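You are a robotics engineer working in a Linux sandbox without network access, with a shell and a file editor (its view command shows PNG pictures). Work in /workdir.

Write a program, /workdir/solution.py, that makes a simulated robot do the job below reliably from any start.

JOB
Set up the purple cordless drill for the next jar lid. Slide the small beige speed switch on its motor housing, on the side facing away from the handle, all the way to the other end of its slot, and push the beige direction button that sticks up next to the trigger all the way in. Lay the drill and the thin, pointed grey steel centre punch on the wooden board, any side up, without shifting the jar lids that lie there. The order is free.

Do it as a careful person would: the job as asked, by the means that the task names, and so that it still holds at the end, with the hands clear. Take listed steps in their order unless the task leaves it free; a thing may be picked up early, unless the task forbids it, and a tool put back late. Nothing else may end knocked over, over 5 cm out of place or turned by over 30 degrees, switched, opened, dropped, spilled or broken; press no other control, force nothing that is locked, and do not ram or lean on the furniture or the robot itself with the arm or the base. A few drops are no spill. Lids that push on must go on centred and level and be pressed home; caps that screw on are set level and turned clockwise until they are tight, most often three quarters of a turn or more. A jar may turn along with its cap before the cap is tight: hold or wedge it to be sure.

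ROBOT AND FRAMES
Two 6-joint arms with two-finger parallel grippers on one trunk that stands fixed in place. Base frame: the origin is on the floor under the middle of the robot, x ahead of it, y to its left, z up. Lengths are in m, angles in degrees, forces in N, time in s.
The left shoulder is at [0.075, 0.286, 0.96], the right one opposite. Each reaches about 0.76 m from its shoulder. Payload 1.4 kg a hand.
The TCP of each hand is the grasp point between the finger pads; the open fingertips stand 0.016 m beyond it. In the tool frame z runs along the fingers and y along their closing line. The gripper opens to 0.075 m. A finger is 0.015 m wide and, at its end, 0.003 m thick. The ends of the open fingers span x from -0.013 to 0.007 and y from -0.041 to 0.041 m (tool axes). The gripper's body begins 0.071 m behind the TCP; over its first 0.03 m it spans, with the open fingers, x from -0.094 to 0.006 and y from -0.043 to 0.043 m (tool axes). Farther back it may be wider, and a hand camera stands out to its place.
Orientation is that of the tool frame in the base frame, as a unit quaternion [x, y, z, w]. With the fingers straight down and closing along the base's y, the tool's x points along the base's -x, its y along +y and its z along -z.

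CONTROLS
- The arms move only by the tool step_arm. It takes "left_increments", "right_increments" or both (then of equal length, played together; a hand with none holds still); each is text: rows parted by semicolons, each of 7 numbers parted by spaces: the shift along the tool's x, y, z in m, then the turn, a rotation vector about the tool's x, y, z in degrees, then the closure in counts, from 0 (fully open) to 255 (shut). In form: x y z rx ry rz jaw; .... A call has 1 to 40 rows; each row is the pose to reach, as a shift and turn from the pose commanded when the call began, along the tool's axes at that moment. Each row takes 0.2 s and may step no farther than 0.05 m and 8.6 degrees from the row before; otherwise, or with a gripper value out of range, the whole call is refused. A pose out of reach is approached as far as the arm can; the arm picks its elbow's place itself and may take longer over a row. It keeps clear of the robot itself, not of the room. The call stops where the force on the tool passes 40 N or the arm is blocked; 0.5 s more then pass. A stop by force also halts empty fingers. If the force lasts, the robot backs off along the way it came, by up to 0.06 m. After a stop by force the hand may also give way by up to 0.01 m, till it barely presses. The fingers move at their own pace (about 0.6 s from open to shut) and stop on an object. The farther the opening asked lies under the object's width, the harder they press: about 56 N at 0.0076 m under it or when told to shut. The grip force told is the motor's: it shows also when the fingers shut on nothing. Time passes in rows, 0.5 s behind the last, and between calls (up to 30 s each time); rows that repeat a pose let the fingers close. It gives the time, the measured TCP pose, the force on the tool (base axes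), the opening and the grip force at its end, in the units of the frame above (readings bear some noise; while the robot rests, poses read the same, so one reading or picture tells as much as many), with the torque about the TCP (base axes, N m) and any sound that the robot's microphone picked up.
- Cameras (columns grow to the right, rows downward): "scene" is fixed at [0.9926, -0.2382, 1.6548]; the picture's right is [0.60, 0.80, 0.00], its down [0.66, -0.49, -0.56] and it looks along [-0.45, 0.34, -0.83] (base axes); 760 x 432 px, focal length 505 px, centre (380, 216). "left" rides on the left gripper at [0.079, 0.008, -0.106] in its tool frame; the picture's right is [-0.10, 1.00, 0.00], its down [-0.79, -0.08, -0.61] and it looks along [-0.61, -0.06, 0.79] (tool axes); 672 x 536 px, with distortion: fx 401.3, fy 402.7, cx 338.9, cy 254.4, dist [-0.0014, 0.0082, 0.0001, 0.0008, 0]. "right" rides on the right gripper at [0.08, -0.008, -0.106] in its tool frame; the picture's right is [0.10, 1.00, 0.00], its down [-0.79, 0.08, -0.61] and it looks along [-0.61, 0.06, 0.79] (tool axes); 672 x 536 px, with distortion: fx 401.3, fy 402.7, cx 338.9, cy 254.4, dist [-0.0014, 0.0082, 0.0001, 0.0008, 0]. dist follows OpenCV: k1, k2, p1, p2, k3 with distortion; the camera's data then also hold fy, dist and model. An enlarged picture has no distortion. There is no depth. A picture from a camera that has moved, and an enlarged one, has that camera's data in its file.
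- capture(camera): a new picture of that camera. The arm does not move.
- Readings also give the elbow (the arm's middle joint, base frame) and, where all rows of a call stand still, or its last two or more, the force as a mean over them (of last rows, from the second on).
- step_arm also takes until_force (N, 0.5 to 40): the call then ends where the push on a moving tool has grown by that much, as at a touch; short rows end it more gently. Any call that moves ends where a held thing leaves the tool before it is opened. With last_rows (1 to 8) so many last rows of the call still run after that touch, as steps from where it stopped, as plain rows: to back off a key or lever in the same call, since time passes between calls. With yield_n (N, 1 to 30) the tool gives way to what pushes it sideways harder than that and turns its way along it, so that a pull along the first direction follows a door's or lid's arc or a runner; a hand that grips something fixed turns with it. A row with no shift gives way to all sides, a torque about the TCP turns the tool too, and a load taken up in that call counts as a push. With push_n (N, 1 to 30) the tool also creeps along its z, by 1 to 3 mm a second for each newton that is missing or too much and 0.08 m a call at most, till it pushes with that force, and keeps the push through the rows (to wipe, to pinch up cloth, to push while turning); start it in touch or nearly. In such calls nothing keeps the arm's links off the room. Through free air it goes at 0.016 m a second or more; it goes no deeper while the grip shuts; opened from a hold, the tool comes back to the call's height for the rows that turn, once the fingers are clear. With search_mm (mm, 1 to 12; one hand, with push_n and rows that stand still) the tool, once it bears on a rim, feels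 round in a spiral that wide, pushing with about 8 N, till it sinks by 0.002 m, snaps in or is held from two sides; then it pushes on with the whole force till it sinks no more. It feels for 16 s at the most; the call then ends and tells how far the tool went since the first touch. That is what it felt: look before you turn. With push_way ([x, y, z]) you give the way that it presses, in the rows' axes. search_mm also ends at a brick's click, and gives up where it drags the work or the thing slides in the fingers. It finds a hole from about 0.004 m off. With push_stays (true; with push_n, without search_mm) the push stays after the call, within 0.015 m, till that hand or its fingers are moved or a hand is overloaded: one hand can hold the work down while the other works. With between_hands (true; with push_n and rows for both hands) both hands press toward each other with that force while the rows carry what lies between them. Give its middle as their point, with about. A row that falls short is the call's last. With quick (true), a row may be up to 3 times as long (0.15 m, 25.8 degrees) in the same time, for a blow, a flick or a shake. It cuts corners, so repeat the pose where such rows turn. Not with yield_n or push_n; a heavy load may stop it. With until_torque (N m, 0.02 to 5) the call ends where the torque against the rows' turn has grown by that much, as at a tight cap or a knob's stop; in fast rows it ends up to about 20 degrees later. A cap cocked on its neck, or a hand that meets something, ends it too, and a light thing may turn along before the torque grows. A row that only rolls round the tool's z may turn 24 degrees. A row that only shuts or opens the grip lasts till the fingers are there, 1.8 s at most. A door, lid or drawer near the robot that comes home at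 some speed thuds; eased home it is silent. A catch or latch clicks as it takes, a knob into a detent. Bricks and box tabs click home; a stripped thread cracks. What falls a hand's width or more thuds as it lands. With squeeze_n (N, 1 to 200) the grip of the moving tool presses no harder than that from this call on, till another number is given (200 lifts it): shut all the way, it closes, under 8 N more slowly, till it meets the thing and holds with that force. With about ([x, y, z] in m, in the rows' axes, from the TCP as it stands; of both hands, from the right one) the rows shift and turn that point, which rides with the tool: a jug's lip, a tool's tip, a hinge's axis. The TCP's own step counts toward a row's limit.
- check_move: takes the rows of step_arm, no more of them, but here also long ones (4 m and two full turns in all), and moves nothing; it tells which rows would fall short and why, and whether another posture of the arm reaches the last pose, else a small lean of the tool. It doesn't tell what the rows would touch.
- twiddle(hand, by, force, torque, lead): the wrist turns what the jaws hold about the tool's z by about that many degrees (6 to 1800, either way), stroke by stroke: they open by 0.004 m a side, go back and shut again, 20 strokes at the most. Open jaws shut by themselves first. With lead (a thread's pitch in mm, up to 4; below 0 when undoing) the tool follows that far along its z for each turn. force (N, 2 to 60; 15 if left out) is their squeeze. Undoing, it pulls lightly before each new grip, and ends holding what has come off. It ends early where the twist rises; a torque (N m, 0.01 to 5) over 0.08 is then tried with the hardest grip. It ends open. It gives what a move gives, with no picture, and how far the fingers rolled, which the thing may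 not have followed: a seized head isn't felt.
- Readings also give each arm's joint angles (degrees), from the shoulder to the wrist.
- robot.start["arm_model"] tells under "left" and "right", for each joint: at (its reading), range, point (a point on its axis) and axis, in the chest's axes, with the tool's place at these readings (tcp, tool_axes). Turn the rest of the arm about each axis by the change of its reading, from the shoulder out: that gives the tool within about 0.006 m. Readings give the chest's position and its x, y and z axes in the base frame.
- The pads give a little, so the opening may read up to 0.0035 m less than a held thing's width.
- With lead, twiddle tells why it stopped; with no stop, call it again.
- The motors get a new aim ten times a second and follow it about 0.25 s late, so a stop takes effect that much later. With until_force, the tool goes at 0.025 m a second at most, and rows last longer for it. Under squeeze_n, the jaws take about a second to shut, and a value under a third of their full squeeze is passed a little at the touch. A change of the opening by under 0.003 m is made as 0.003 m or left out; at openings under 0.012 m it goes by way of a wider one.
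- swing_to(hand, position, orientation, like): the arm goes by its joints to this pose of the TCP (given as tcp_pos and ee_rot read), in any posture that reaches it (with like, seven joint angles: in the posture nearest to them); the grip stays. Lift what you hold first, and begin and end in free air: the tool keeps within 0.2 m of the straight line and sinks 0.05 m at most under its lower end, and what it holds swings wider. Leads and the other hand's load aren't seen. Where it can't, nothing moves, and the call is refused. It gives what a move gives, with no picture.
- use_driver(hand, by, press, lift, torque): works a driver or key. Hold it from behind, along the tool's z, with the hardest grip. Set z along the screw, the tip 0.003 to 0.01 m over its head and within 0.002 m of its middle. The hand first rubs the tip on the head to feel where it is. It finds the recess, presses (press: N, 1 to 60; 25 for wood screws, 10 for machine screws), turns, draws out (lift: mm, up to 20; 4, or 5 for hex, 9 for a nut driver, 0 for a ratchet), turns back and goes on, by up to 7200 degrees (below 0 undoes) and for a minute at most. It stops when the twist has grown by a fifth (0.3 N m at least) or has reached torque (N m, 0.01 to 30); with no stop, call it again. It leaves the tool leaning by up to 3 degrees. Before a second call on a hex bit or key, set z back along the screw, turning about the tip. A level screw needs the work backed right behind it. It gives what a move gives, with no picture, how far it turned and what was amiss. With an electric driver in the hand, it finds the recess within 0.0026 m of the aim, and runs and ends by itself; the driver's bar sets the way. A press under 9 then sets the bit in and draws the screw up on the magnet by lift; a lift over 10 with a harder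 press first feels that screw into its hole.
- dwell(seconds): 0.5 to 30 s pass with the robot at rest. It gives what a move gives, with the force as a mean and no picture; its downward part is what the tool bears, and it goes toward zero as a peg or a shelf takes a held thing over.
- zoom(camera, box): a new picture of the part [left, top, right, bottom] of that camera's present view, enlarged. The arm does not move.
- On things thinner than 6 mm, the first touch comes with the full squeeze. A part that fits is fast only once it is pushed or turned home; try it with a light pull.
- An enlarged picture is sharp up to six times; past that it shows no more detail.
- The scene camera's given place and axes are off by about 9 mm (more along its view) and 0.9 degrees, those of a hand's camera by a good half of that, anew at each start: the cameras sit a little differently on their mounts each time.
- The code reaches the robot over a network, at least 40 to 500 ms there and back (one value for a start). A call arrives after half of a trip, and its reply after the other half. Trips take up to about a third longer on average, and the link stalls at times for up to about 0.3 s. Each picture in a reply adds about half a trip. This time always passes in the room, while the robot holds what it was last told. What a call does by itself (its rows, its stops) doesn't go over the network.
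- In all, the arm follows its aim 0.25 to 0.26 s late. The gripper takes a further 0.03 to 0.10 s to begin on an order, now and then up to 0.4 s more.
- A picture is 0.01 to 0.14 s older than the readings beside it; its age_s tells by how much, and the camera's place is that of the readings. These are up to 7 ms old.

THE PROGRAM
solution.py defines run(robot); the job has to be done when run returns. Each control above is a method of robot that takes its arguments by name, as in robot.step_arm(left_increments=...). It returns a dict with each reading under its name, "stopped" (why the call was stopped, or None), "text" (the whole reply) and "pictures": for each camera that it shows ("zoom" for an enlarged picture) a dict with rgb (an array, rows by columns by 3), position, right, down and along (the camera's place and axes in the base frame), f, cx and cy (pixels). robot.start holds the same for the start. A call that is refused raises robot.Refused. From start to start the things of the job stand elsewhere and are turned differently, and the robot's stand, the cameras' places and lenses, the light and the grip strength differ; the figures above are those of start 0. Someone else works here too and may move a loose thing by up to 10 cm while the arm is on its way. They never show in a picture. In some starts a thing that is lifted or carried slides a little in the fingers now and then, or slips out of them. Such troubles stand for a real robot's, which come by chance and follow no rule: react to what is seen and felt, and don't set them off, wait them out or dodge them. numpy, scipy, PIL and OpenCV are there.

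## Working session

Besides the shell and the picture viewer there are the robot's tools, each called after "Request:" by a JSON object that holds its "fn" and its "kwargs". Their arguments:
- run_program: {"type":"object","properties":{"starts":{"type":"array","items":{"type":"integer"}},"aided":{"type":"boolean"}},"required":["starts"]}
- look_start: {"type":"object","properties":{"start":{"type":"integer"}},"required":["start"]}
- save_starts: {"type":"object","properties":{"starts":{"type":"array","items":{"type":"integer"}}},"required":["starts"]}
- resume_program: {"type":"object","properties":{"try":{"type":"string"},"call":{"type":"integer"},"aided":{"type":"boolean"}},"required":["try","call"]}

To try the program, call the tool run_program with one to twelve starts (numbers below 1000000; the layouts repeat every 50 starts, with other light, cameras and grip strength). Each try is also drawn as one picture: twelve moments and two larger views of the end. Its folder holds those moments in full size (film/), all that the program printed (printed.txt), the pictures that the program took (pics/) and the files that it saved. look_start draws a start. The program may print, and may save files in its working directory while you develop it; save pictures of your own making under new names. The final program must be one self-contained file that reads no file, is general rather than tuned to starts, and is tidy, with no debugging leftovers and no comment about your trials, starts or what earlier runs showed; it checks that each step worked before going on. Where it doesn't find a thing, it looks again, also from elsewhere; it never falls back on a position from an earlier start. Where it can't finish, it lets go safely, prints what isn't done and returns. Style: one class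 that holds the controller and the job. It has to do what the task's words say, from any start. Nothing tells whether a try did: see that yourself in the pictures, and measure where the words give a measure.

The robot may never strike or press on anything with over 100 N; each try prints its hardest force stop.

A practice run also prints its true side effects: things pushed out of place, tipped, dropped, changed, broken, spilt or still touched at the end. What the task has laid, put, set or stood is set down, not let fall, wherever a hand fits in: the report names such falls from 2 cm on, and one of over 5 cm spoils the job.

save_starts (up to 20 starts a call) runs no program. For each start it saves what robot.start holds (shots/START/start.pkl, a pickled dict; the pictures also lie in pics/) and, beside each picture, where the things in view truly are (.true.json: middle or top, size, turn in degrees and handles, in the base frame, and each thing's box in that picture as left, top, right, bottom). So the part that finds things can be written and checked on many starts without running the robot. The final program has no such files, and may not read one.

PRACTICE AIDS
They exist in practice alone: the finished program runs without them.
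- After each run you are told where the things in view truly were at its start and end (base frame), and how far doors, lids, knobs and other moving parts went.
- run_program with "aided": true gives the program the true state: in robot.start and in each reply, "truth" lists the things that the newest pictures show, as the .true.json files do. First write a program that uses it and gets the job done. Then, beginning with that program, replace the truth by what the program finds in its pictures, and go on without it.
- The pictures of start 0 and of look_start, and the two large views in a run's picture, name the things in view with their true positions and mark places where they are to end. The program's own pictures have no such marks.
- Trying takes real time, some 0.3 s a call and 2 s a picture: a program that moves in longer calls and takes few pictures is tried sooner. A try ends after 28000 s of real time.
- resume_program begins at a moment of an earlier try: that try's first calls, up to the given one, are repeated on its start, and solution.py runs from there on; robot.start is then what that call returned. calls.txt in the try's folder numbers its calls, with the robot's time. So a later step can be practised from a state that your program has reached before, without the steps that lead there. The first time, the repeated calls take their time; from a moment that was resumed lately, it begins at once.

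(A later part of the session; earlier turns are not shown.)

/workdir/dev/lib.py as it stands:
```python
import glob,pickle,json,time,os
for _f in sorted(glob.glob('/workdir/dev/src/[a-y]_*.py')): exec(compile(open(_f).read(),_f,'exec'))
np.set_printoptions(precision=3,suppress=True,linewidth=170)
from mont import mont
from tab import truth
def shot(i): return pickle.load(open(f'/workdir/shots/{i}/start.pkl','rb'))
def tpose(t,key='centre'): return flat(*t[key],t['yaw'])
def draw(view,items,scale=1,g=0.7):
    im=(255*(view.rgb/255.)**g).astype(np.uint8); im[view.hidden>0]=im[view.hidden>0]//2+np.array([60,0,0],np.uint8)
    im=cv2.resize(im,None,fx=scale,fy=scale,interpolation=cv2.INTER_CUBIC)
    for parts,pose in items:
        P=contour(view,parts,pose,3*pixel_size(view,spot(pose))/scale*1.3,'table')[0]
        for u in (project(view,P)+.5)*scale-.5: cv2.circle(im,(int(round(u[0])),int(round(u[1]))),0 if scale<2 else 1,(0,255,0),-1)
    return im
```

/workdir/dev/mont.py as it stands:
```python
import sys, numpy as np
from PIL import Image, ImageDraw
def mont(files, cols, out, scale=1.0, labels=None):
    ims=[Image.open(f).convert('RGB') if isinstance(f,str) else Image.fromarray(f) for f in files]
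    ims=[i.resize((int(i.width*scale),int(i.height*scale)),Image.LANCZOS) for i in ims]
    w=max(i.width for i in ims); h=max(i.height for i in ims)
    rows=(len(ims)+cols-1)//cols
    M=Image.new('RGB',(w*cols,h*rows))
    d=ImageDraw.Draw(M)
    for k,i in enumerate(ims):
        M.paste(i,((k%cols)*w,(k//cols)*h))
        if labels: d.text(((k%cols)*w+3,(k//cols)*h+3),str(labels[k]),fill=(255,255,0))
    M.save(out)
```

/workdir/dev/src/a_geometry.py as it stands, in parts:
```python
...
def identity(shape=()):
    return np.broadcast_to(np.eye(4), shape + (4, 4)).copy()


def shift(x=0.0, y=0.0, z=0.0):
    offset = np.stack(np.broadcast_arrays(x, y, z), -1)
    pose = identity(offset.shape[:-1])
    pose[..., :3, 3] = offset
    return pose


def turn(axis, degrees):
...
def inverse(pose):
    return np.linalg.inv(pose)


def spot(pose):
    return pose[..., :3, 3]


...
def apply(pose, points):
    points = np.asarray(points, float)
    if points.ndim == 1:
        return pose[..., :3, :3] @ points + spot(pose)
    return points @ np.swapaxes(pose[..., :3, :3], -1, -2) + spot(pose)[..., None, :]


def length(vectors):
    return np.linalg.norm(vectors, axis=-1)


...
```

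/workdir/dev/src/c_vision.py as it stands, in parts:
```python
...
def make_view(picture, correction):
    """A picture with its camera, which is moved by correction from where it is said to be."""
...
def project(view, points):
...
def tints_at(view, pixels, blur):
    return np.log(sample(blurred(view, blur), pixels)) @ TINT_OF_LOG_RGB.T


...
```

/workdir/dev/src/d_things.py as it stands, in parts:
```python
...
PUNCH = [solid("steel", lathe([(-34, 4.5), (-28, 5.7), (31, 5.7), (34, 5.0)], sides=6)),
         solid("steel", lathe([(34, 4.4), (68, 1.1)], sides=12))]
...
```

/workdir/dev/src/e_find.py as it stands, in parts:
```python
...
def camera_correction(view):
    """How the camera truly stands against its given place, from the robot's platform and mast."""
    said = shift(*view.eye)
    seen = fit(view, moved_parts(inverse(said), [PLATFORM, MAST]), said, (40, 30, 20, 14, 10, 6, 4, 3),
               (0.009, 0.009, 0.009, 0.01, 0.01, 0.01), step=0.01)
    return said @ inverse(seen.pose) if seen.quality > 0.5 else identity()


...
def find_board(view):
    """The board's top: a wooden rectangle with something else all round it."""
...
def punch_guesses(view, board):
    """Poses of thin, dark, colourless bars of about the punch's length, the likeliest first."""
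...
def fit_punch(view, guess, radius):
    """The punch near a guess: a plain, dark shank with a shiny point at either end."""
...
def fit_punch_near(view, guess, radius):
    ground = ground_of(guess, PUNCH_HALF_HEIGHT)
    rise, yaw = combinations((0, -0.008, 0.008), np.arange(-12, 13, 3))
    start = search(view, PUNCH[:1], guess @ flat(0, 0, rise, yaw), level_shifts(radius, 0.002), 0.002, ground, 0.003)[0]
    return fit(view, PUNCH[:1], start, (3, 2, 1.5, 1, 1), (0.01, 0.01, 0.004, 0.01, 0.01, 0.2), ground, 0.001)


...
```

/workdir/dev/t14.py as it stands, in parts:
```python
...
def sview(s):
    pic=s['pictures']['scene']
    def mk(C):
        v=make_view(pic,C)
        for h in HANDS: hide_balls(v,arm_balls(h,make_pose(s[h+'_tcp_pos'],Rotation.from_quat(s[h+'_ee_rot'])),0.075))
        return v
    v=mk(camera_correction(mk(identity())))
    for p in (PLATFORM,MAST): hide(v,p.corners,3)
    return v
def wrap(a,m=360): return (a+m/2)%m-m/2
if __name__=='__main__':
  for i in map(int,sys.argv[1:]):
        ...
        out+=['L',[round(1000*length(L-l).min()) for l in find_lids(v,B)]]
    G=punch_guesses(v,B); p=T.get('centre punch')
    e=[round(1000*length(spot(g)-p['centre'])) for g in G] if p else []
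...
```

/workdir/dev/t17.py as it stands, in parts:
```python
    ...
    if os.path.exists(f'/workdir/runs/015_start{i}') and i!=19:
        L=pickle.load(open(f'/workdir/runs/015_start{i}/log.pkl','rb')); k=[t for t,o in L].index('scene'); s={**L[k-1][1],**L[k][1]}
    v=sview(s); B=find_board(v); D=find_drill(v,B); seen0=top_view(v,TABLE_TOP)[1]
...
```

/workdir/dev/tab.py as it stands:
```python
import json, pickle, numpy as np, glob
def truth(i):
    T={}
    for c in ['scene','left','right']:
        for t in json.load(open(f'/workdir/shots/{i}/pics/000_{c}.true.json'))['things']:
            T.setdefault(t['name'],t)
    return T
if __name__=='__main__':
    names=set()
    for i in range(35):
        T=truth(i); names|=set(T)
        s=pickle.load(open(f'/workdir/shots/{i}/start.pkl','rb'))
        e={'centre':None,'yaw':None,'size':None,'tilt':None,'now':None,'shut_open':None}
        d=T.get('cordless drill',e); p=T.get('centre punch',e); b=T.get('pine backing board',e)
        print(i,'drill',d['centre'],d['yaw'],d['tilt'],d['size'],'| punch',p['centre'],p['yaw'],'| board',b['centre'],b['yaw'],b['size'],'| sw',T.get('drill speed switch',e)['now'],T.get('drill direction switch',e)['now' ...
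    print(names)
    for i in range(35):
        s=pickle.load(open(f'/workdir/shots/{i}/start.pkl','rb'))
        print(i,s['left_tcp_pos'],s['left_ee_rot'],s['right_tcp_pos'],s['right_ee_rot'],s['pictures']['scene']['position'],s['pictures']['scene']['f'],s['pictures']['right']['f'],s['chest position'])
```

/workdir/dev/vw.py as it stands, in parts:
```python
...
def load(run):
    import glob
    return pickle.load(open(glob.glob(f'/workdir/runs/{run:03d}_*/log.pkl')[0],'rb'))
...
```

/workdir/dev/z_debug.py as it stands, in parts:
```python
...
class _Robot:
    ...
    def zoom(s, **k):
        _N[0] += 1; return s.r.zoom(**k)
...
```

View /workdir/runs/018_start21/film.png

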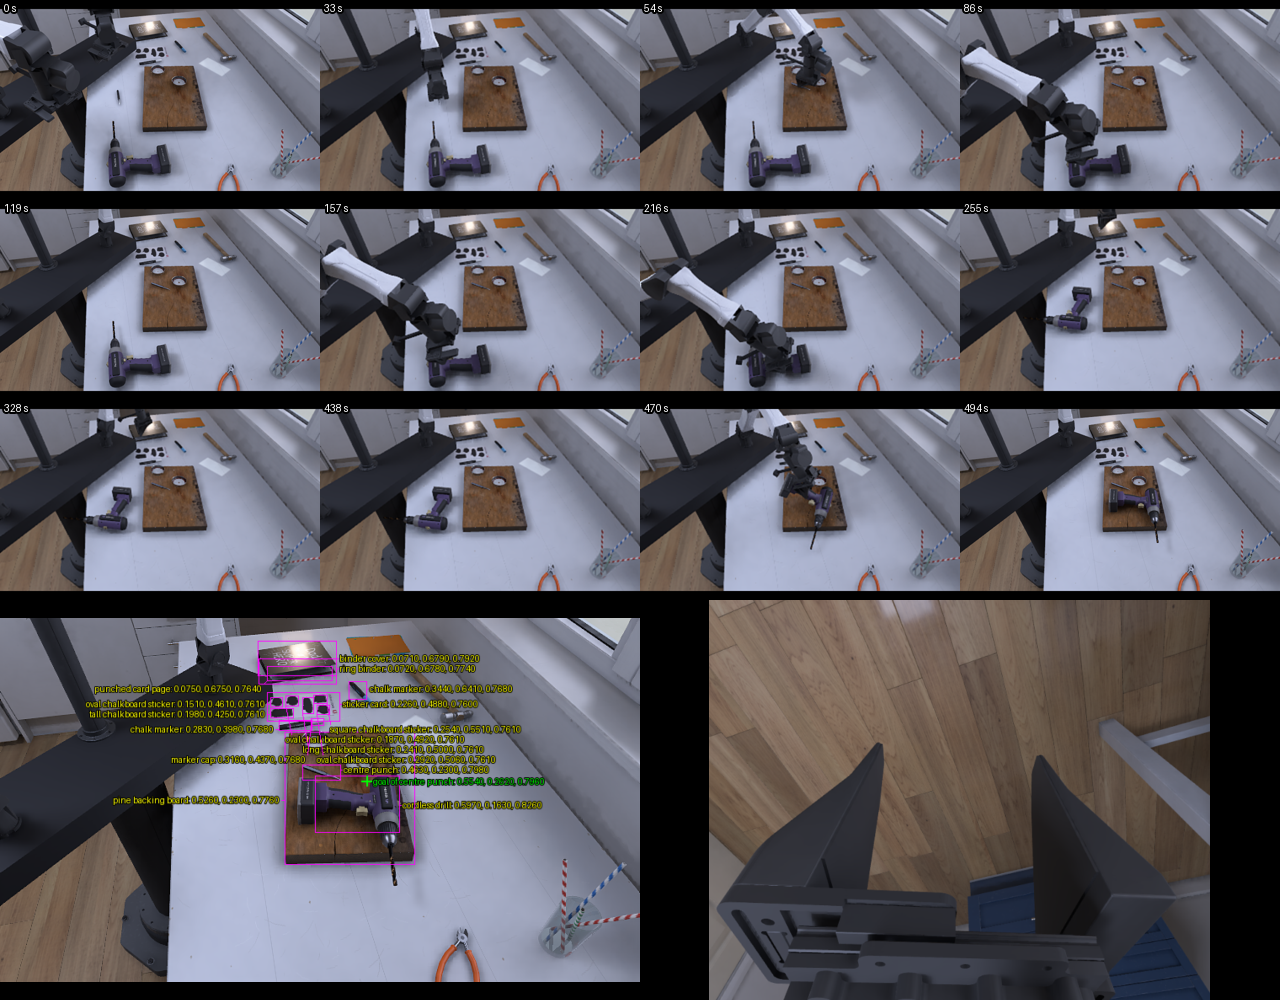

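```bash
cd /workdir/runs/018_start21; sed -n 1,100p detail.txt | cut -c1-190
```

```text
  travel
  # 1 r at [ 144 -528 1028] err [ 2 -2 -2] [0 0 0] F [1.7, -3.2, 2.0] w 0.075   
  travel
  # 2 l at [ 143  528 1030] err [1 2 0] [0 0 0] F [1.6, 1.9, 1.2] w 0.075   
  # 3 capture scene D=([601, -160, 793], 135.0, 90) P=([318, 82, 765], 137.0, 0) B=([526, 230, 776], 125.0, 0) sw=0.0 bt=0.004
  # 4 capture scene D=([601, -160, 793], 135.0, 90) P=([318, 82, 765], 137.0, 0) B=([526, 230, 776], 125.0, 0) sw=0.0 bt=0.004
  board q 0.87 seen 1.00 [-6 12 -3]
  punch? q 0.26 seen 1.00 [177 686 765]
  punch? q 0.73 seen 1.00 [298  98 765]
  travel
  travel
SURVEY [('B', [521, 233, 793], 125), ('drill', [596, -157, 793], 135), ('punch', [298, 98, 765], -43)] lids 2
== carry punch left G0 s0 t0>0 up42 c6 to [451 228 798] 5
  travel
  # 7 l at [300 258 922] err [ 0 -2  2] [ 0  0 -1] F [5.6, -0.1, 1.6] w 0.075   
  # 8 capture left D=([601, -160, 793], 135.0, 90) P=([318, 82, 765], 137.0, 0) B=([526, 230, 776], 125.0, 0) sw=0.0 bt=0.004
  tips q 0.81 [ 2.5  0.8 -4.8]
  travel
  # 9 l at [297  98 876] err [-4  2  0] [0 0 1] F [-2.3, 1.8, 0.5] w 0.075   
  # 10 l at [296  98 876] err [0 0 0] [0 0 0] F [-1.2, 2.2, -0.5] w 0.036   
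  # 11 l at [301  94 876] err [ 1 -2  0] [0 0 0] F [-4.2, 3.5, -0.4] w 0.036   
  # 12 capture left D=([601, -160, 793], 135.0, 90) P=([318, 82, 765], 137.0, 0) B=([526, 230, 776], 125.0, 0) sw=0.0 bt=0.004 tr=-0.0
  fit punch q 0.71 seen 1.00 moved [ 14 -23  -7] [-0.  -0.  -0.6] at [313  75 758]
  # 13 l at [317  74 816] err [2 1 1] [0 0 0] F [2.6, -1.7, -0.3] w 0.036   
  # 14 capture left D=([601, -160, 793], 135.0, 90) P=([318, 82, 765], 137.0, 0) B=([526, 230, 776], 125.0, 0) sw=0.0 bt=0.004 tr=-0.0
  fit punch q 0.78 seen 1.00 moved [-8  3  6] [-0.1 -0.1 -0.2] at [305  79 764]
  # 15 l at [309  75 791] err [ 2 -2  2] [ 0 -1  0] F [0.8, -0.7, 2.2] w 0.036   
  # 16 l at [305  78 787] err [-2  1 -2] [0 1 0] F [-1.9, 3.4, 0.8] w 0.036   
  # 17 l at [307  77 787] err [ 0  0 -2] [0 0 0] F [2.2, -2.4, -1.0] w 0.036   
  # 18 l at [307  77 787] err [ 0  1 -2] [0 0 0] F [4.6, -3.6, -1.7] w 0.036   
  touch_down
  # 19 l at [308  76 785] err [ 1 -1  3] [0 0 0] F [1.8, -1.7, 0.8] w 0.036   
  # 20 l at [309  75 784] err [ 2 -2  6] [ 0 -1  0] F [0.3, -0.9, 1.1] w 0.036   
  # 21 l at [309  75 779] err [ 2 -2  7] [ 0 -1  0] F [0.2, -0.7, 1.5] w 0.036   
  # 22 l at [310  75 777] err [ 2 -2 10] [ 0 -1  0] F [0.5, -0.1, 5.1] w 0.036   
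  # 23 l at [310  75 776] err [ 2 -2 14] [ 0 -1  0] F [-0.5, 0.1, 6.5] w 0.036   
  # 24 l at [310  75 776] err [ 3 -2 19] [ 0 -1  0] F [-2.0, 1.7, 8.5] w 0.036   
  # 25 l at [310  75 777] err [0 0 4] [0 0 0] F [2.6, -2.0, 2.2] w 0.036   
  # 26 l at [312  77 777] err [2 2 4] [-1  0  0] F [2.1, -1.5, 1.0] w 0.0095   
  bear 0 2
  # 27 l at [453 226 857] err [ 0 -3  4] [ 0 -1  1] F [-9.1, 2.1, -0.8] w 0.0095   
  # 28 capture scene D=([601, -160, 793], 135.0, 90) P=([462, 230, 846], -175.0, 21) B=([526, 230, 776], 125.0, 0) sw=0.0 bt=0.004
  board q 0.89 seen 0.85 [-1  3 -3]
  bear 2 3
  # 29 l at [456 226 826] err [ 3 -2  9] [ 0 -1  0] F [0.5, -0.7, 1.4] w 0.0095   
  withdraw
  touch_down
  # 30 l at [456 226 821] err [ 2 -2  9] [ 0 -1  0] F [-0.4, -0.7, 1.0] w 0.0095   
  # 31 l at [457 226 815] err [ 4 -2  8] [ 0 -1  0] F [0.1, -0.6, 0.8] w 0.0095   
  # 32 l at [456 226 810] err [ 2 -2  8] [ 0 -1  0] F [-2.6, 0.4, 1.5] w 0.0095   
  # 33 l at [457 226 808] err [ 3 -2 11] [ 0 -1  0] F [-0.6, -0.5, 3.7] w 0.0095   
  # 34 l at [457 226 807] err [ 3 -2 15] [ 0 -1  0] F [-1.0, 0.4, 4.4] w 0.0095   
  # 35 l at [457 226 807] err [ 3 -3 20] [ 0 -1  0] F [1.7, -0.3, 6.7] w 0.0095   
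  # 36 l at [457 225 809] err [ 0 -1  5] [0 0 0] F [9.4, -1.6, 0.7] w 0.0095   
  # 37 l at [456 224 809] err [-1 -2  5] [0 0 0] F [-1.5, 0.4, 1.1] w 0.0355   
  # 38 l at [451 225 905] err [-3  0 -4] [0 1 0] F [-4.6, 2.1, -2.7] w 0.0355   
  travel
  travel
  # 39 l at [ 144  526 1029] err [ 2  1 -1] [1 0 0] F [2.1, 2.2, 1.8] w 0.0355   
  # 40 l at [ 144  526 1029] err [0 0 0] [0 0 0] F [1.2, 2.5, 0.9] w 0.0745   
  # 41 capture scene D=([601, -160, 793], 135.0, 90) P=([463, 230, 798], -175.0, 30) B=([526, 230, 776], 125.0, 0) sw=0.0 bt=0.004
  board q 0.87 seen 1.00 [-6 12 -3]
  punch? q 0.45 seen 1.00 [441 232 798]
  punch? q 0.26 seen 1.00 [175 682 765]
  punch? q 0.40 seen 1.00 [-37 618 765]
  punch? q 0.35 seen 1.00 [330 654 765]
  punch? q 0.14 seen 1.00 [238 505 765]
  punch? q 0.38 seen 0.90 [ 84 567 765]
  punch? q 0.18 seen 1.00 [ 419 -275  765]
  punch? q 0.29 seen 1.00 [552   9 765]
  punch? q 0.29 seen 1.00 [719 126 765]
  punch? q -0.10 seen 1.00 [264 377 765]
  punch? q 0.09 seen 1.00 [347 357 798]
  punch? q 0.18 seen 1.00 [1048  434  765]
  travel
  travel
SURVEY [('B', [521, 233, 793], 125), ('drill', [596, -157, 793], 135), ('punch', [441, 232, 798], 5)] lids 2
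== carry drill right G-102 s0 t30>10 up102 c8 to [380   0 793] -156
  travel
  # 54 r at [ 499 -299  923] err [-1  1  3] [-1  0  0] F [-2.3, -0.1, -0.4] w 0.075   
  # 55 capture right D=([601, -160, 793], 135.0, 90) P=([463, 230, 798], -175.0, 30) B=([526, 230, 776], 125.0, 0) sw=0.0 bt=0.004 tr=-0.0
  tips q 0.83 [-0.1 -1.2  4.3]
  travel
  # 56 r at [ 578 -175  881] err [ 0 -2  3] [0 0 0] F [2.2, 0.0, 2.7] w 0.075   
  # 57 r at [ 579 -173  880] err [1 0 2] [0 0 0] F [0.8, 0.8, 1.9] w 0.075   
  # 58 capture right D=([601, -160, 793], 135.0, 90) P=([463, 230, 798], -175.0, 30) B=([526, 230, 776], 125.0, 0) sw=0.0 bt=0.004 tr=-0.0
  fit drill q 0.37 seen 0.66 moved [12  2  5] [-0.7 -1.3 -0.7] at [ 608 -155  798]
  withdraw
  # 59 r at [ 539 -198  952] err [  2   2 -14] [-1  1  0] F [6.3, 0.9, -0.1] w 0.075   
  travel
  travel
  # 60 r at [ 144 -533 1030] err [ 2 -8  0] [-1  0 -1] F [1.9, -3.6, 2.6] w 0.075   
  # 61 capture scene D=([601, -160, 793], 135.0, 90) P=([463, 230, 798], -175.0, 30) B=([526, 230, 776], 125.0, 0) sw=0.0 bt=0.004
  board q 0.88 seen 1.00 [-6 12 -3]
  punch? q 0.46 seen 1.00 [443 232 798]
  punch? q 0.31 seen 1.00 [178 685 765]
  punch? q 0.39 seen 1.00 [-34 615 765]
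  punch? q 0.37 seen 1.00 [330 654 765]
  punch? q 0.18 seen 1.00 [249 491 765]
  punch? q 0.42 seen 0.93 [ 89 572 765]
```

```bash
cd /workdir/runs/018_start21; grep -n "fit \|button\|switch\|tips\|==\|SURVEY" detail.txt | cut -c1-150 | sed -n 8,80p; cd /workdir/dev; python3 - <<'E'
from mont import mont
import glob
f=sorted(glob.glob('/workdir/runs/018_start21/o*.jpg')); print(len(f))
f=[f[0],f[1],f[2]]+f[8:]
mont(f[:20],5,'/workdir/view/m.png',0.47,[x.split('/')[-1] for x in f[:20]])
E
```

```text
82:  tips q 0.83 [-0.1 -1.2  4.3]
87:  fit drill q 0.37 seen 0.66 moved [12  2  5] [-0.7 -1.3 -0.7] at [ 608 -155  798]
109:SURVEY [('B', [521, 233, 793], 125), ('drill', [596, -157, 793], 135), ('punch', [443, 232, 798], 5)] lids 2
110:== carry drill right G-102 s0 t30>10 up102 c8 to [380   0 793] -156
115:  fit drill q 0.31 seen 0.68 moved [13  2  6] [-0.7 -1.4 -0.6] at [ 609 -155  799]
137:SURVEY [('B', [521, 233, 793], 125), ('drill', [596, -157, 793], 135), ('punch', [439, 231, 798], 5)] lids 2
138:== carry drill right G-102 s0 t30>10 up102 c9 to [380   0 793] -156
143:  fit drill q 0.37 seen 0.67 moved [12  2  6] [-0.7 -1.5 -0.5] at [ 608 -155  799]
165:SURVEY [('B', [521, 233, 793], 125), ('drill', [596, -157, 793], 135), ('punch', [439, 231, 798], 5)] lids 2
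166:== carry drill right G-102 s0 t30>10 up102 c9 to [380   0 793] -156
171:  fit drill q 0.35 seen 0.68 moved [13  0  6] [-0.8 -1.6 -0.8] at [ 609 -157  799]
193:SURVEY [('B', [521, 233, 793], 125), ('drill', [596, -157, 793], 135), ('punch', [439, 232, 798], 5)] lids 2
194:== carry drill right G-102 s0 t30>10 up102 c10 to [380   0 793] -156
199:  fit drill q 0.37 seen 0.68 moved [12  2  6] [-0.7 -1.4 -0.6] at [ 609 -155  799]
221:SURVEY [('B', [521, 233, 793], 125), ('drill', [596, -157, 793], 135), ('punch', [445, 232, 798], 5)] lids 2
222:== carry drill right G-102 s0 t38>10 up126 c10 to [380   0 793] -156
227:  fit drill q 0.54 seen 0.67 moved [11  2  9] [-0.6 -2.5 -0.5] at [ 607 -156  802]
231:  fit drill q 0.54 seen 0.50 moved [-1 -1  1] [ 0.7 -0.7 -0.2] at [ 603 -156  802]
271:SURVEY [('B', [521, 233, 793], 125), ('drill', [375, -8, 793], -154), ('punch', [87, 570, 765], 51)] lids 2
272:== carry punch left G0 s0 t0>0 up102 c8 to [451 228 798] 5
278:  fit punch q 0.55 seen 1.00 moved [-23  22   9] [ 0.  -0.   0.5] at [ 65 592 774]
281:  fit punch q 0.42 seen 1.00 moved [-2 -6  8] [ 0.  -0.  -0.7] at [ 63 585 782]
313:SURVEY [('B', [521, 233, 793], 125), ('drill', [375, -8, 793], -154), ('punch', [441, 232, 798], 5)] lids 2
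314:== press_button
320:  fit drill q 0.62 seen 0.67 moved [10 13  1] [ 2.5 -1.7 -1. ] at [385   5 794]
323:  fit drill q 0.60 seen 0.60 moved [1 0 2] [ 0.2 -0.1 -0.2] at [382  -1 794]
324:  button up True
327:  fit drill q 0.61 seen 0.56 moved [ 0 -1  1] [ 0.3  0.1 -0. ] at [382  -2 795]
337:  fit drill q 0.62 seen 0.60 moved [-1  0  0] [-0.2  0.   0.2] at [382  -2 795]
338:  button up False
339:  button up False
362:SURVEY [('B', [521, 233, 793], 125), ('drill', [375, -8, 793], -154), ('punch', [91, 570, 765], 51)] lids 2
363:== carry punch left G0 s0 t15>15 up114 c8 to [484 222 798] 15
369:  fit punch q 0.43 seen 1.00 moved [-22  28  -8] [ 0.  -0.   0.5] at [ 69 598 757]
375:  fit punch q 0.24 seen 1.00 moved [ 3 -7 -1] [-0.  0. -7.] at [ 71 591 757]
417:SURVEY [('B', [521, 233, 793], 125), ('drill', [375, -8, 793], -154), ('punch', [441, 232, 798], 5)] lids 2
418:== slide_switch
423:  fit drill q 0.58 seen 0.72 moved [ 10 -20  11] [-1.6 -3.4 -0.1] at [385 -27 804]
427:  fit drill q 0.58 seen 0.54 moved [-2 -2  3] [-0.5  0.1  0.3] at [379 -27 802]
436:  fit drill q 0.62 seen 0.71 moved [14  6  1] [ 0.7 -4.4 -2.1] at [390  -2 794]
440:  fit drill q 0.56 seen 0.72 moved [-1  1  2] [-0.3 -0.3  0.3] at [383  -2 797]
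441:  switch -0.25
445:  fit drill q 0.57 seen 0.72 moved [0 0 0] [0.8 0.3 0.1] at [383  -2 798]
457:  fit drill q 0.60 seen 0.69 moved [ 1 -2 -1] [-0.8 -0.3 -0.2] at [384  -4 796]
458:  switch 8.75
459:  switch 8.75
490:SURVEY [('B', [521, 233, 793], 125), ('drill', [376, -7, 793], -154), ('punch', [444, 232, 798], 5)] lids 2
491:== carry drill left G78 s0 t35>35 up66 c5 to [602 158 826] -55
496:  fit drill q 0.58 seen 0.75 moved [  9 -20  10] [-1.5 -3.3 -0.2] at [386 -28 803]
500:  fit drill q 0.54 seen 0.55 moved [-2 -2  3] [-0.5  0.1  0.3] at [379 -27 802]
535:SURVEY [('B', [521, 233, 793], 125), ('drill', [592, 167, 826], -57), ('punch', [441, 232, 798], 5)] lids 2
27
```

View /workdir/view/m.png

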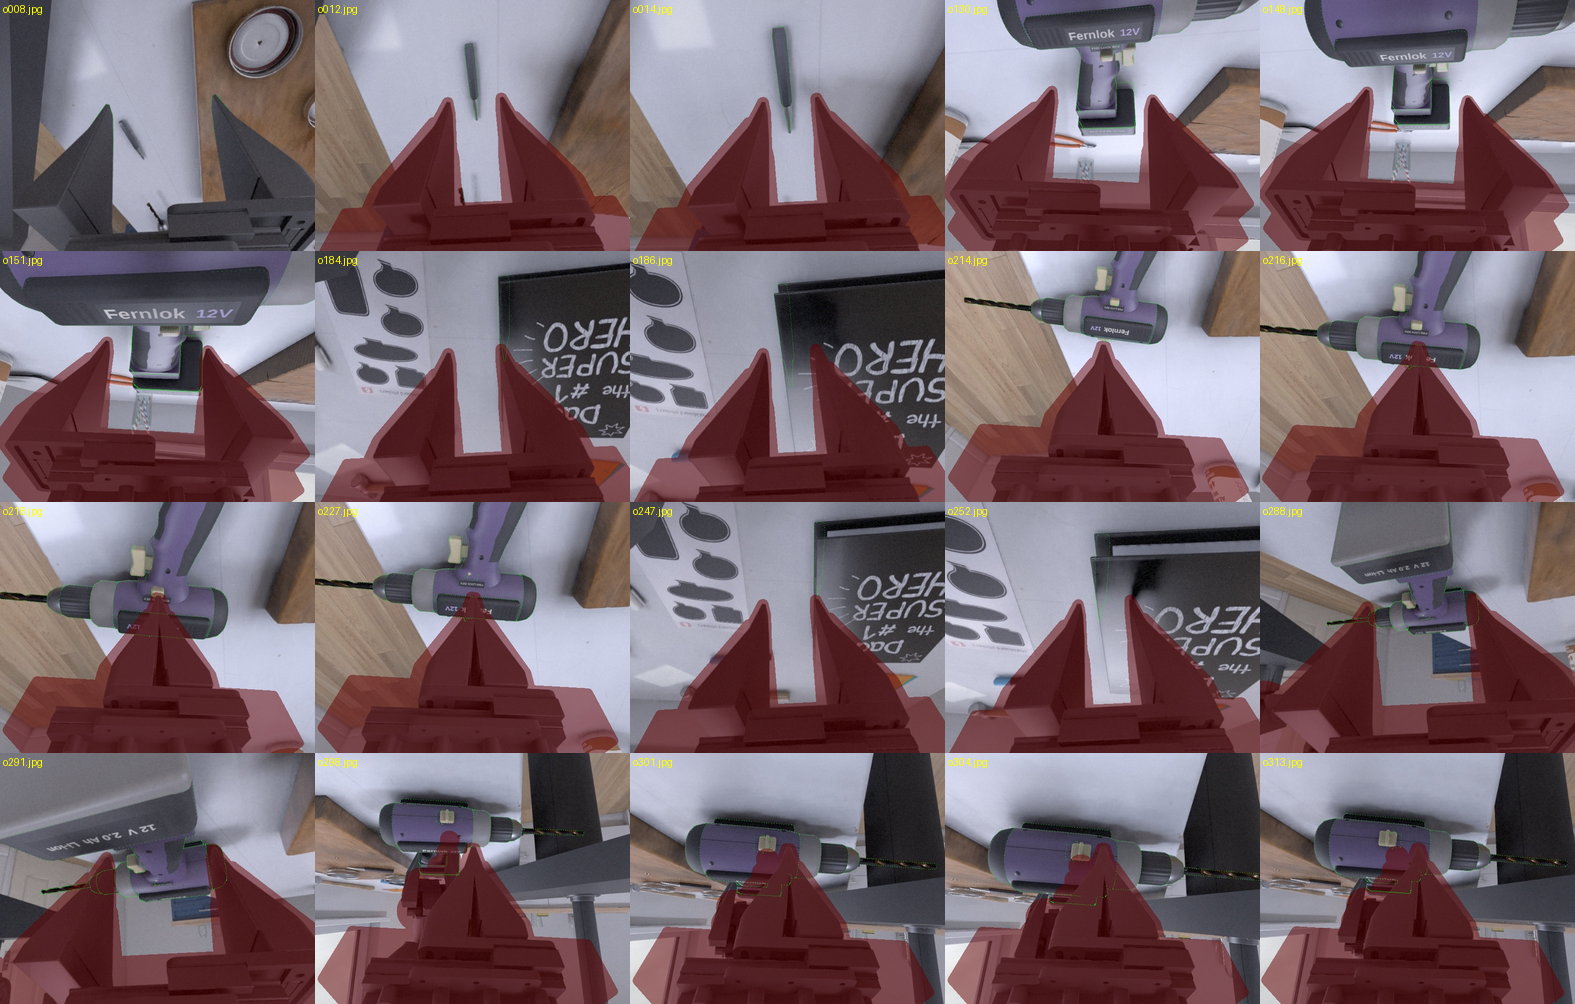

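```bash
cd /workdir
cd dev; python3 - <<'E'
from mont import mont
import glob,cv2,numpy as np
f=sorted(glob.glob('/workdir/runs/018_start21/pics/*zoom.png'))
f=f[1:14]+f[-12:-10]
mont([(255*(cv2.imread(x)[...,::-1]/255.)**.7).astype(np.uint8) for x in f],5,'/workdir/view/m.png',0.42,[x.split('/')[-1] for x in f]); print(cv2.imread(f[0]).shape)
E
ls ../runs/018_start21/pics | head -8; cat ../runs/018_start21/pics/005_zoom.json | head -c 600
```

```text
(432, 760, 3)
000_left.json
000_left.png
000_right.json
000_right.png
000_scene.json
000_scene.png
004_scene.json
004_scene.pngcat: ../runs/018_start21/pics/005_zoom.json: No such file or directory
```

View /workdir/view/m.png

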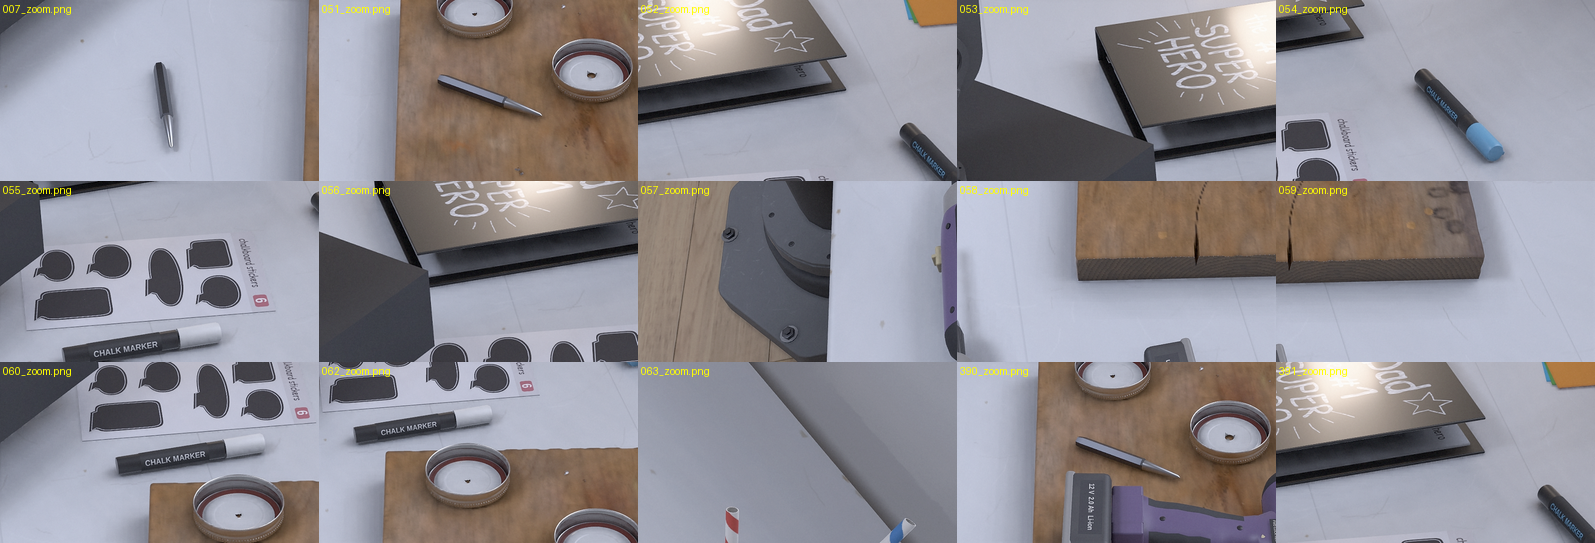

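```bash
cd /workdir/dev; cat ../runs/018_start21/pics/007_zoom.json | head -c 500; echo; cat >> lib.py <<'E'
def loadpic(path):
    d=json.load(open(path[:-4]+'.json')); d=d.get('camera',d) if isinstance(d.get('camera'),dict) else d
    d['rgb']=np.ascontiguousarray(cv2.imread(path)[...,::-1]); return d
E
cat > t23.py <<'E'
from t14 import *
def sectors(view,pose):
    x,y=np.meshgrid(np.arange(-54,88,2.0),np.arange(-16,16.1,1.0))
    px=project(view,apply(pose,np.dstack([x,y,np.zeros_like(x)])/1000)); T=tints_at(view,px,1.0)
    inside=(np.abs(x)<28)&(np.abs(y)<3.5)
    S=[(y>9)&(np.abs(x)<34),(y<-9)&(np.abs(x)<34),(x<-42)&(np.abs(y)<4),(x>75)&(np.abs(y)<4),(np.abs(x-58)<10)&(np.abs(y-6.5)<2),(np.abs(x-58)<10)&(np.abs(y+6.5)<2)]
    g=np.median(T[np.any(S,0)],0); d=length((T-g)*(0.6,1.5,1.2))
    di=np.median(d[inside]); return di,np.array([np.median(d[s]) for s in S])/di
if __name__=='__main__':
    rows=[]
    for i in (1,2,4,7,13,19,24,30,33,37,42,44):
        L=pickle.load(open(f'/workdir/runs/015_start{i}/log.pkl','rb')); k=[t for t,o in L].index('scene'); s={**L[k-1][1],**L[k][1]}
        C=camera_correction(make_view(s['pictures']['scene'],identity())); T=truth(i)
        for t,o in L:
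            if t.startswith('zoom') and t[5:] in T:
                z=make_view(o['pictures']['zoom'],C); g=tpose(T[t[5:]])@(turn(Z,90) if 'marker' in t else shift(x=0.017)@turn(Z,180)); f=fit_punch(z,g,0.03)
                rows.append((t[5:11],i,f.quality,*sectors(z,f.pose)))
            if t=='punch':
                z=make_view(list(o['pictures'].values())[0],identity()); g=tpose(T['centre punch'])@shift(x=0.017)@turn(Z,180); f=fit_punch_near(z,g,0.036)
                rows.append(('hand',i,f.quality,*sectors(z,f.pose)))
    F=sorted(glob.glob('/workdir/runs/018_start21/pics/*.png')); C=None
    for f in F[3:]:
        if 'scene' in f:
            p=loadpic(f); C=camera_correction(make_view(p,identity())) if C is None else C; v=make_view(p,C); G=None
        elif 'zoom' in f and (int(f[-12:-9])<65 or int(f[-12:-9])>385):
            if G is None: B=find_board(v); G=punch_guesses(v,B)
            z=make_view(loadpic(f),C); g=min(G,key=lambda g:length(project(z,spot(g))-(380,216))); r=fit_punch(z,g,0.02)
            rows.append(('run',f[-12:-9],r.quality,*sectors(z,r.pose)))
    for r in sorted(rows,key=lambda r:r[0]): print(r[0],r[1],round(r[2],2),round(r[3],2),r[4].round(1))
E
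python3 t23.py | column -c 200
```

```text
{"position": [0.8721, -0.4091, 1.4923], "right": [0.8304, 0.5572, 0.0], "down": [0.4015, -0.5984, -0.6933], "along": [-0.3863, 0.5757, -0.7206], "f": 2886.4, "cx": 951.3, "cy": 284.2, "age_s": 0.078}bash: column: command not found
Exception ignored on flushing sys.stdout:
BrokenPipeError: [Errno 32] Broken pipe
```

```bash
cd /workdir/dev; python3 t23.py | paste - - | expand -t 60
```

```text
centre 1 0.64 0.27 [0.2 0.2 0.5 0.1 0.3 0.2]                centre 2 0.59 0.24 [0.1 0.1 0.2 0.2 0.7 0.2]
centre 4 0.67 0.4 [0.2 0.1 0.7 0.2 0.1 0.3]                 centre 7 0.56 0.28 [0.2 0.1 0.2 0.2 0.5 0.1]
centre 13 0.88 0.64 [0.1 0.  0.1 0.1 0.3 0. ]               centre 19 0.11 0.64 [0.1 0.1 0.1 0.3 0.1 0. ]
centre 24 0.69 0.39 [0.1 0.1 0.1 0.1 0.  0.3]               centre 30 0.5 0.55 [0.1 0.1 0.1 0.3 0.1 0.2]
centre 33 0.55 0.69 [0.  0.1 0.  0.  0.  0.2]               centre 37 0.82 0.7 [0.  0.  0.1 0.1 0.  0.1]
centre 42 0.68 0.4 [0.  0.  0.1 0.1 0.  0.1]                centre 44 0.62 0.17 [0.2 0.5 0.4 0.4 0.2 0.7]
chalk  1 0.34 0.76 [1.  0.  0.2 0.1 1.2 0.8]                chalk  2 -0.16 0.69 [0.6 0.2 0.1 0.3 0.4 0.1]
chalk  4 0.24 0.21 [0.2 1.5 0.4 2.9 0.6 1.3]                chalk  13 0.31 0.74 [0.  1.  0.  0.1 0.1 0.1]
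chalk  19 0.29 0.48 [0.1 0.8 0.2 1.2 0.1 0.8]               chalk  24 0.31 0.49 [0.8 0.1 0.3 0.1 1.5 0.1]
chalk  30 -0.01 0.7 [0.1 0.8 0.1 0.3 0.2 0.8]               chalk  33 0.21 0.69 [0.5 0.  0.2 0.  0.1 0.1]
chalk  37 0.24 0.24 [0.7 1.4 2.4 2.6 2.3 1.1]               chalk  42 -0.0 0.01 [0.9 0.9 0.8 0.3 1.2 0.3]
chalk  44 -0.07 0.03 [1.  0.9 0.7 1.  0.7 1.2]              hand 1 0.65 0.75 [0.2 0.1 0.2 0.9 0.9 0.9]
hand 1 0.67 0.76 [0.2 0.1 0.3 0.9 0.9 0.9]                  hand 2 0.8 0.6 [0.  0.1 0.1 0.1 0.1 0.2]
hand 2 0.75 0.76 [0.  0.1 0.1 0.1 0.  0.2]                  hand 4 0.48 0.23 [0.3 0.1 1.6 0.2 2.7 0.1]
hand 4 0.33 0.24 [0.3 0.1 1.1 0.1 0.1 0.1]                  hand 7 0.81 0.66 [0.  0.  0.1 0.1 0.1 0.1]
hand 7 0.64 0.67 [0.  0.1 0.9 0.2 0.1 0.1]                  hand 13 0.82 0.62 [0.1 0.1 0.2 0.5 0.3 0.1]
hand 13 0.49 0.83 [0.1 0.  0.1 0.2 0.1 0. ]                 hand 19 0.34 0.63 [0.1 0.1 0.2 0.1 0.  0.2]
hand 19 0.46 0.65 [0.1 0.  0.1 0.1 0.  0.1]                 hand 24 0.81 0.51 [0.  0.  0.1 0.1 0.1 0.1]
hand 24 0.39 0.58 [0.  0.  0.2 0.1 0.1 0.3]                 hand 30 0.72 0.68 [0.1 0.  0.1 0.2 0.1 0.1]
hand 30 0.6 0.67 [0.1 0.1 0.1 0.1 0.6 0.1]                  hand 33 0.72 0.09 [0.1 0.2 0.5 0.2 0.5 0.9]
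hand 33 0.76 0.07 [0.2 0.3 0.8 0.9 0.8 0.9]                 hand 37 0.33 0.7 [0.  0.1 0.1 0.  0.  0.2]
hand 37 0.3 0.6 [0.1 0.  0.1 0.2 0.4 0.4]                   hand 42 0.36 0.24 [0.2 0.2 0.6 0.5 0.4 0.3]
hand 42 0.36 0.15 [0.2 0.2 0.9 1.2 1.  0.9]                 hand 44 0.79 0.61 [0.2 0.1 0.2 0.1 0.4 0.1]
hand 44 0.63 0.85 [0.2 0.1 0.1 0.1 0.4 0. ]                 run 006 0.35 0.47 [1.  0.2 0.6 0.9 0.6 1.6]
run 007 0.75 0.75 [0.  0.  0.1 0.1 0.2 0.1]                 run 051 0.48 0.94 [0.1 0.2 0.2 0.1 0.1 0.2]
run 052 0.34 0.46 [1.1 0.2 0.6 0.9 0.7 1.6]                 run 053 0.34 0.79 [0.5 0.4 1.  0.7 0.7 0.3]
run 054 0.36 0.66 [0.9 0.2 1.3 0.2 1.1 0.2]                 run 055 0.17 0.74 [1.  0.1 0.1 0.1 0.1 0. ]
run 056 0.4 0.44 [0.2 1.2 0.3 0.9 1.6 0.8]                  run 057 0.2 0.31 [0.1 0.4 1.8 1.8 0.2 0.1]
run 058 0.28 0.11 [0.9 5.7 6.2 0.9 0.8 3. ]                 run 059 0.34 0.1 [6.1 0.9 6.2 0.9 3.3 1. ]
run 060 -0.08 0.73 [0.7 0.1 0.2 0.1 0.7 0.1]                run 062 0.05 0.2 [2.8 1.6 3.6 2.8 1.5 1.9]
run 063 0.21 0.15 [0.1 0.6 1.  0.1 0.7 2.3]                 run 390 0.47 0.92 [0.1 0.2 0.2 0.2 0.1 0.3]
run 391 0.39 0.5 [0.9 0.2 0.6 0.8 0.6 1.5]                  run 392 0.36 0.8 [0.3 0.5 0.7 1.  0.3 0.4]
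run 393 0.32 0.76 [0.9 0.  1.2 0.1 0.1 0.1]                 run 394 0.15 0.74 [0.1 1.  0.  0.1 0.1 0.1]
run 395 0.38 0.39 [0.1 1.4 0.8 1.  1.7 0.9]                 run 396 0.4 0.63 [0.3 0.4 1.  0.5 0.5 0.2]
run 397 0.19 0.31 [0.1 0.4 1.9 1.8 0.2 0.1]                 run 398 0.28 0.09 [0.9 6.7 6.9 1.2 0.9 3.6]
run 399 -0.08 0.73 [0.8 0.1 0.2 0.1 0.7 0.1]                run 400 0.06 0.17 [3.2 2.1 4.1 3.2 1.8 2.1]
run 401 0.21 0.16 [0.1 0.6 1.  0.2 0.9 2.2]                 
```

```bash
cd /workdir/dev; cat > t24.py <<'E'
from t14 import *
ims=[];labs=[]
for i in (4,19,24,33,37,42,13,1):
    L=pickle.load(open(f'/workdir/runs/015_start{i}/log.pkl','rb')); T=truth(i)
    for t,o in L:
        if t=='punch':
            z=make_view(list(o['pictures'].values())[0],identity()); g=tpose(T['centre punch'])@shift(x=0.017)@turn(Z,180); f=fit_punch_near(z,g,0.036)
            c=project(z,spot(f.pose)).astype(int); c=np.clip(c,(70,100),(600,430))
            ims.append(draw(z,[(PUNCH[:1],f.pose)],2)[2*c[1]-200:2*c[1]+200,2*c[0]-100:2*c[0]+100]); labs.append(f'{i} {f.quality:.2f} {(1000*spot(inverse(g)@f.pose)).round().astype(int)}')
mont(ims,8,'/workdir/view/p2.png',1,labs)
E
python3 t24.py
```

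```text
(no output)
```

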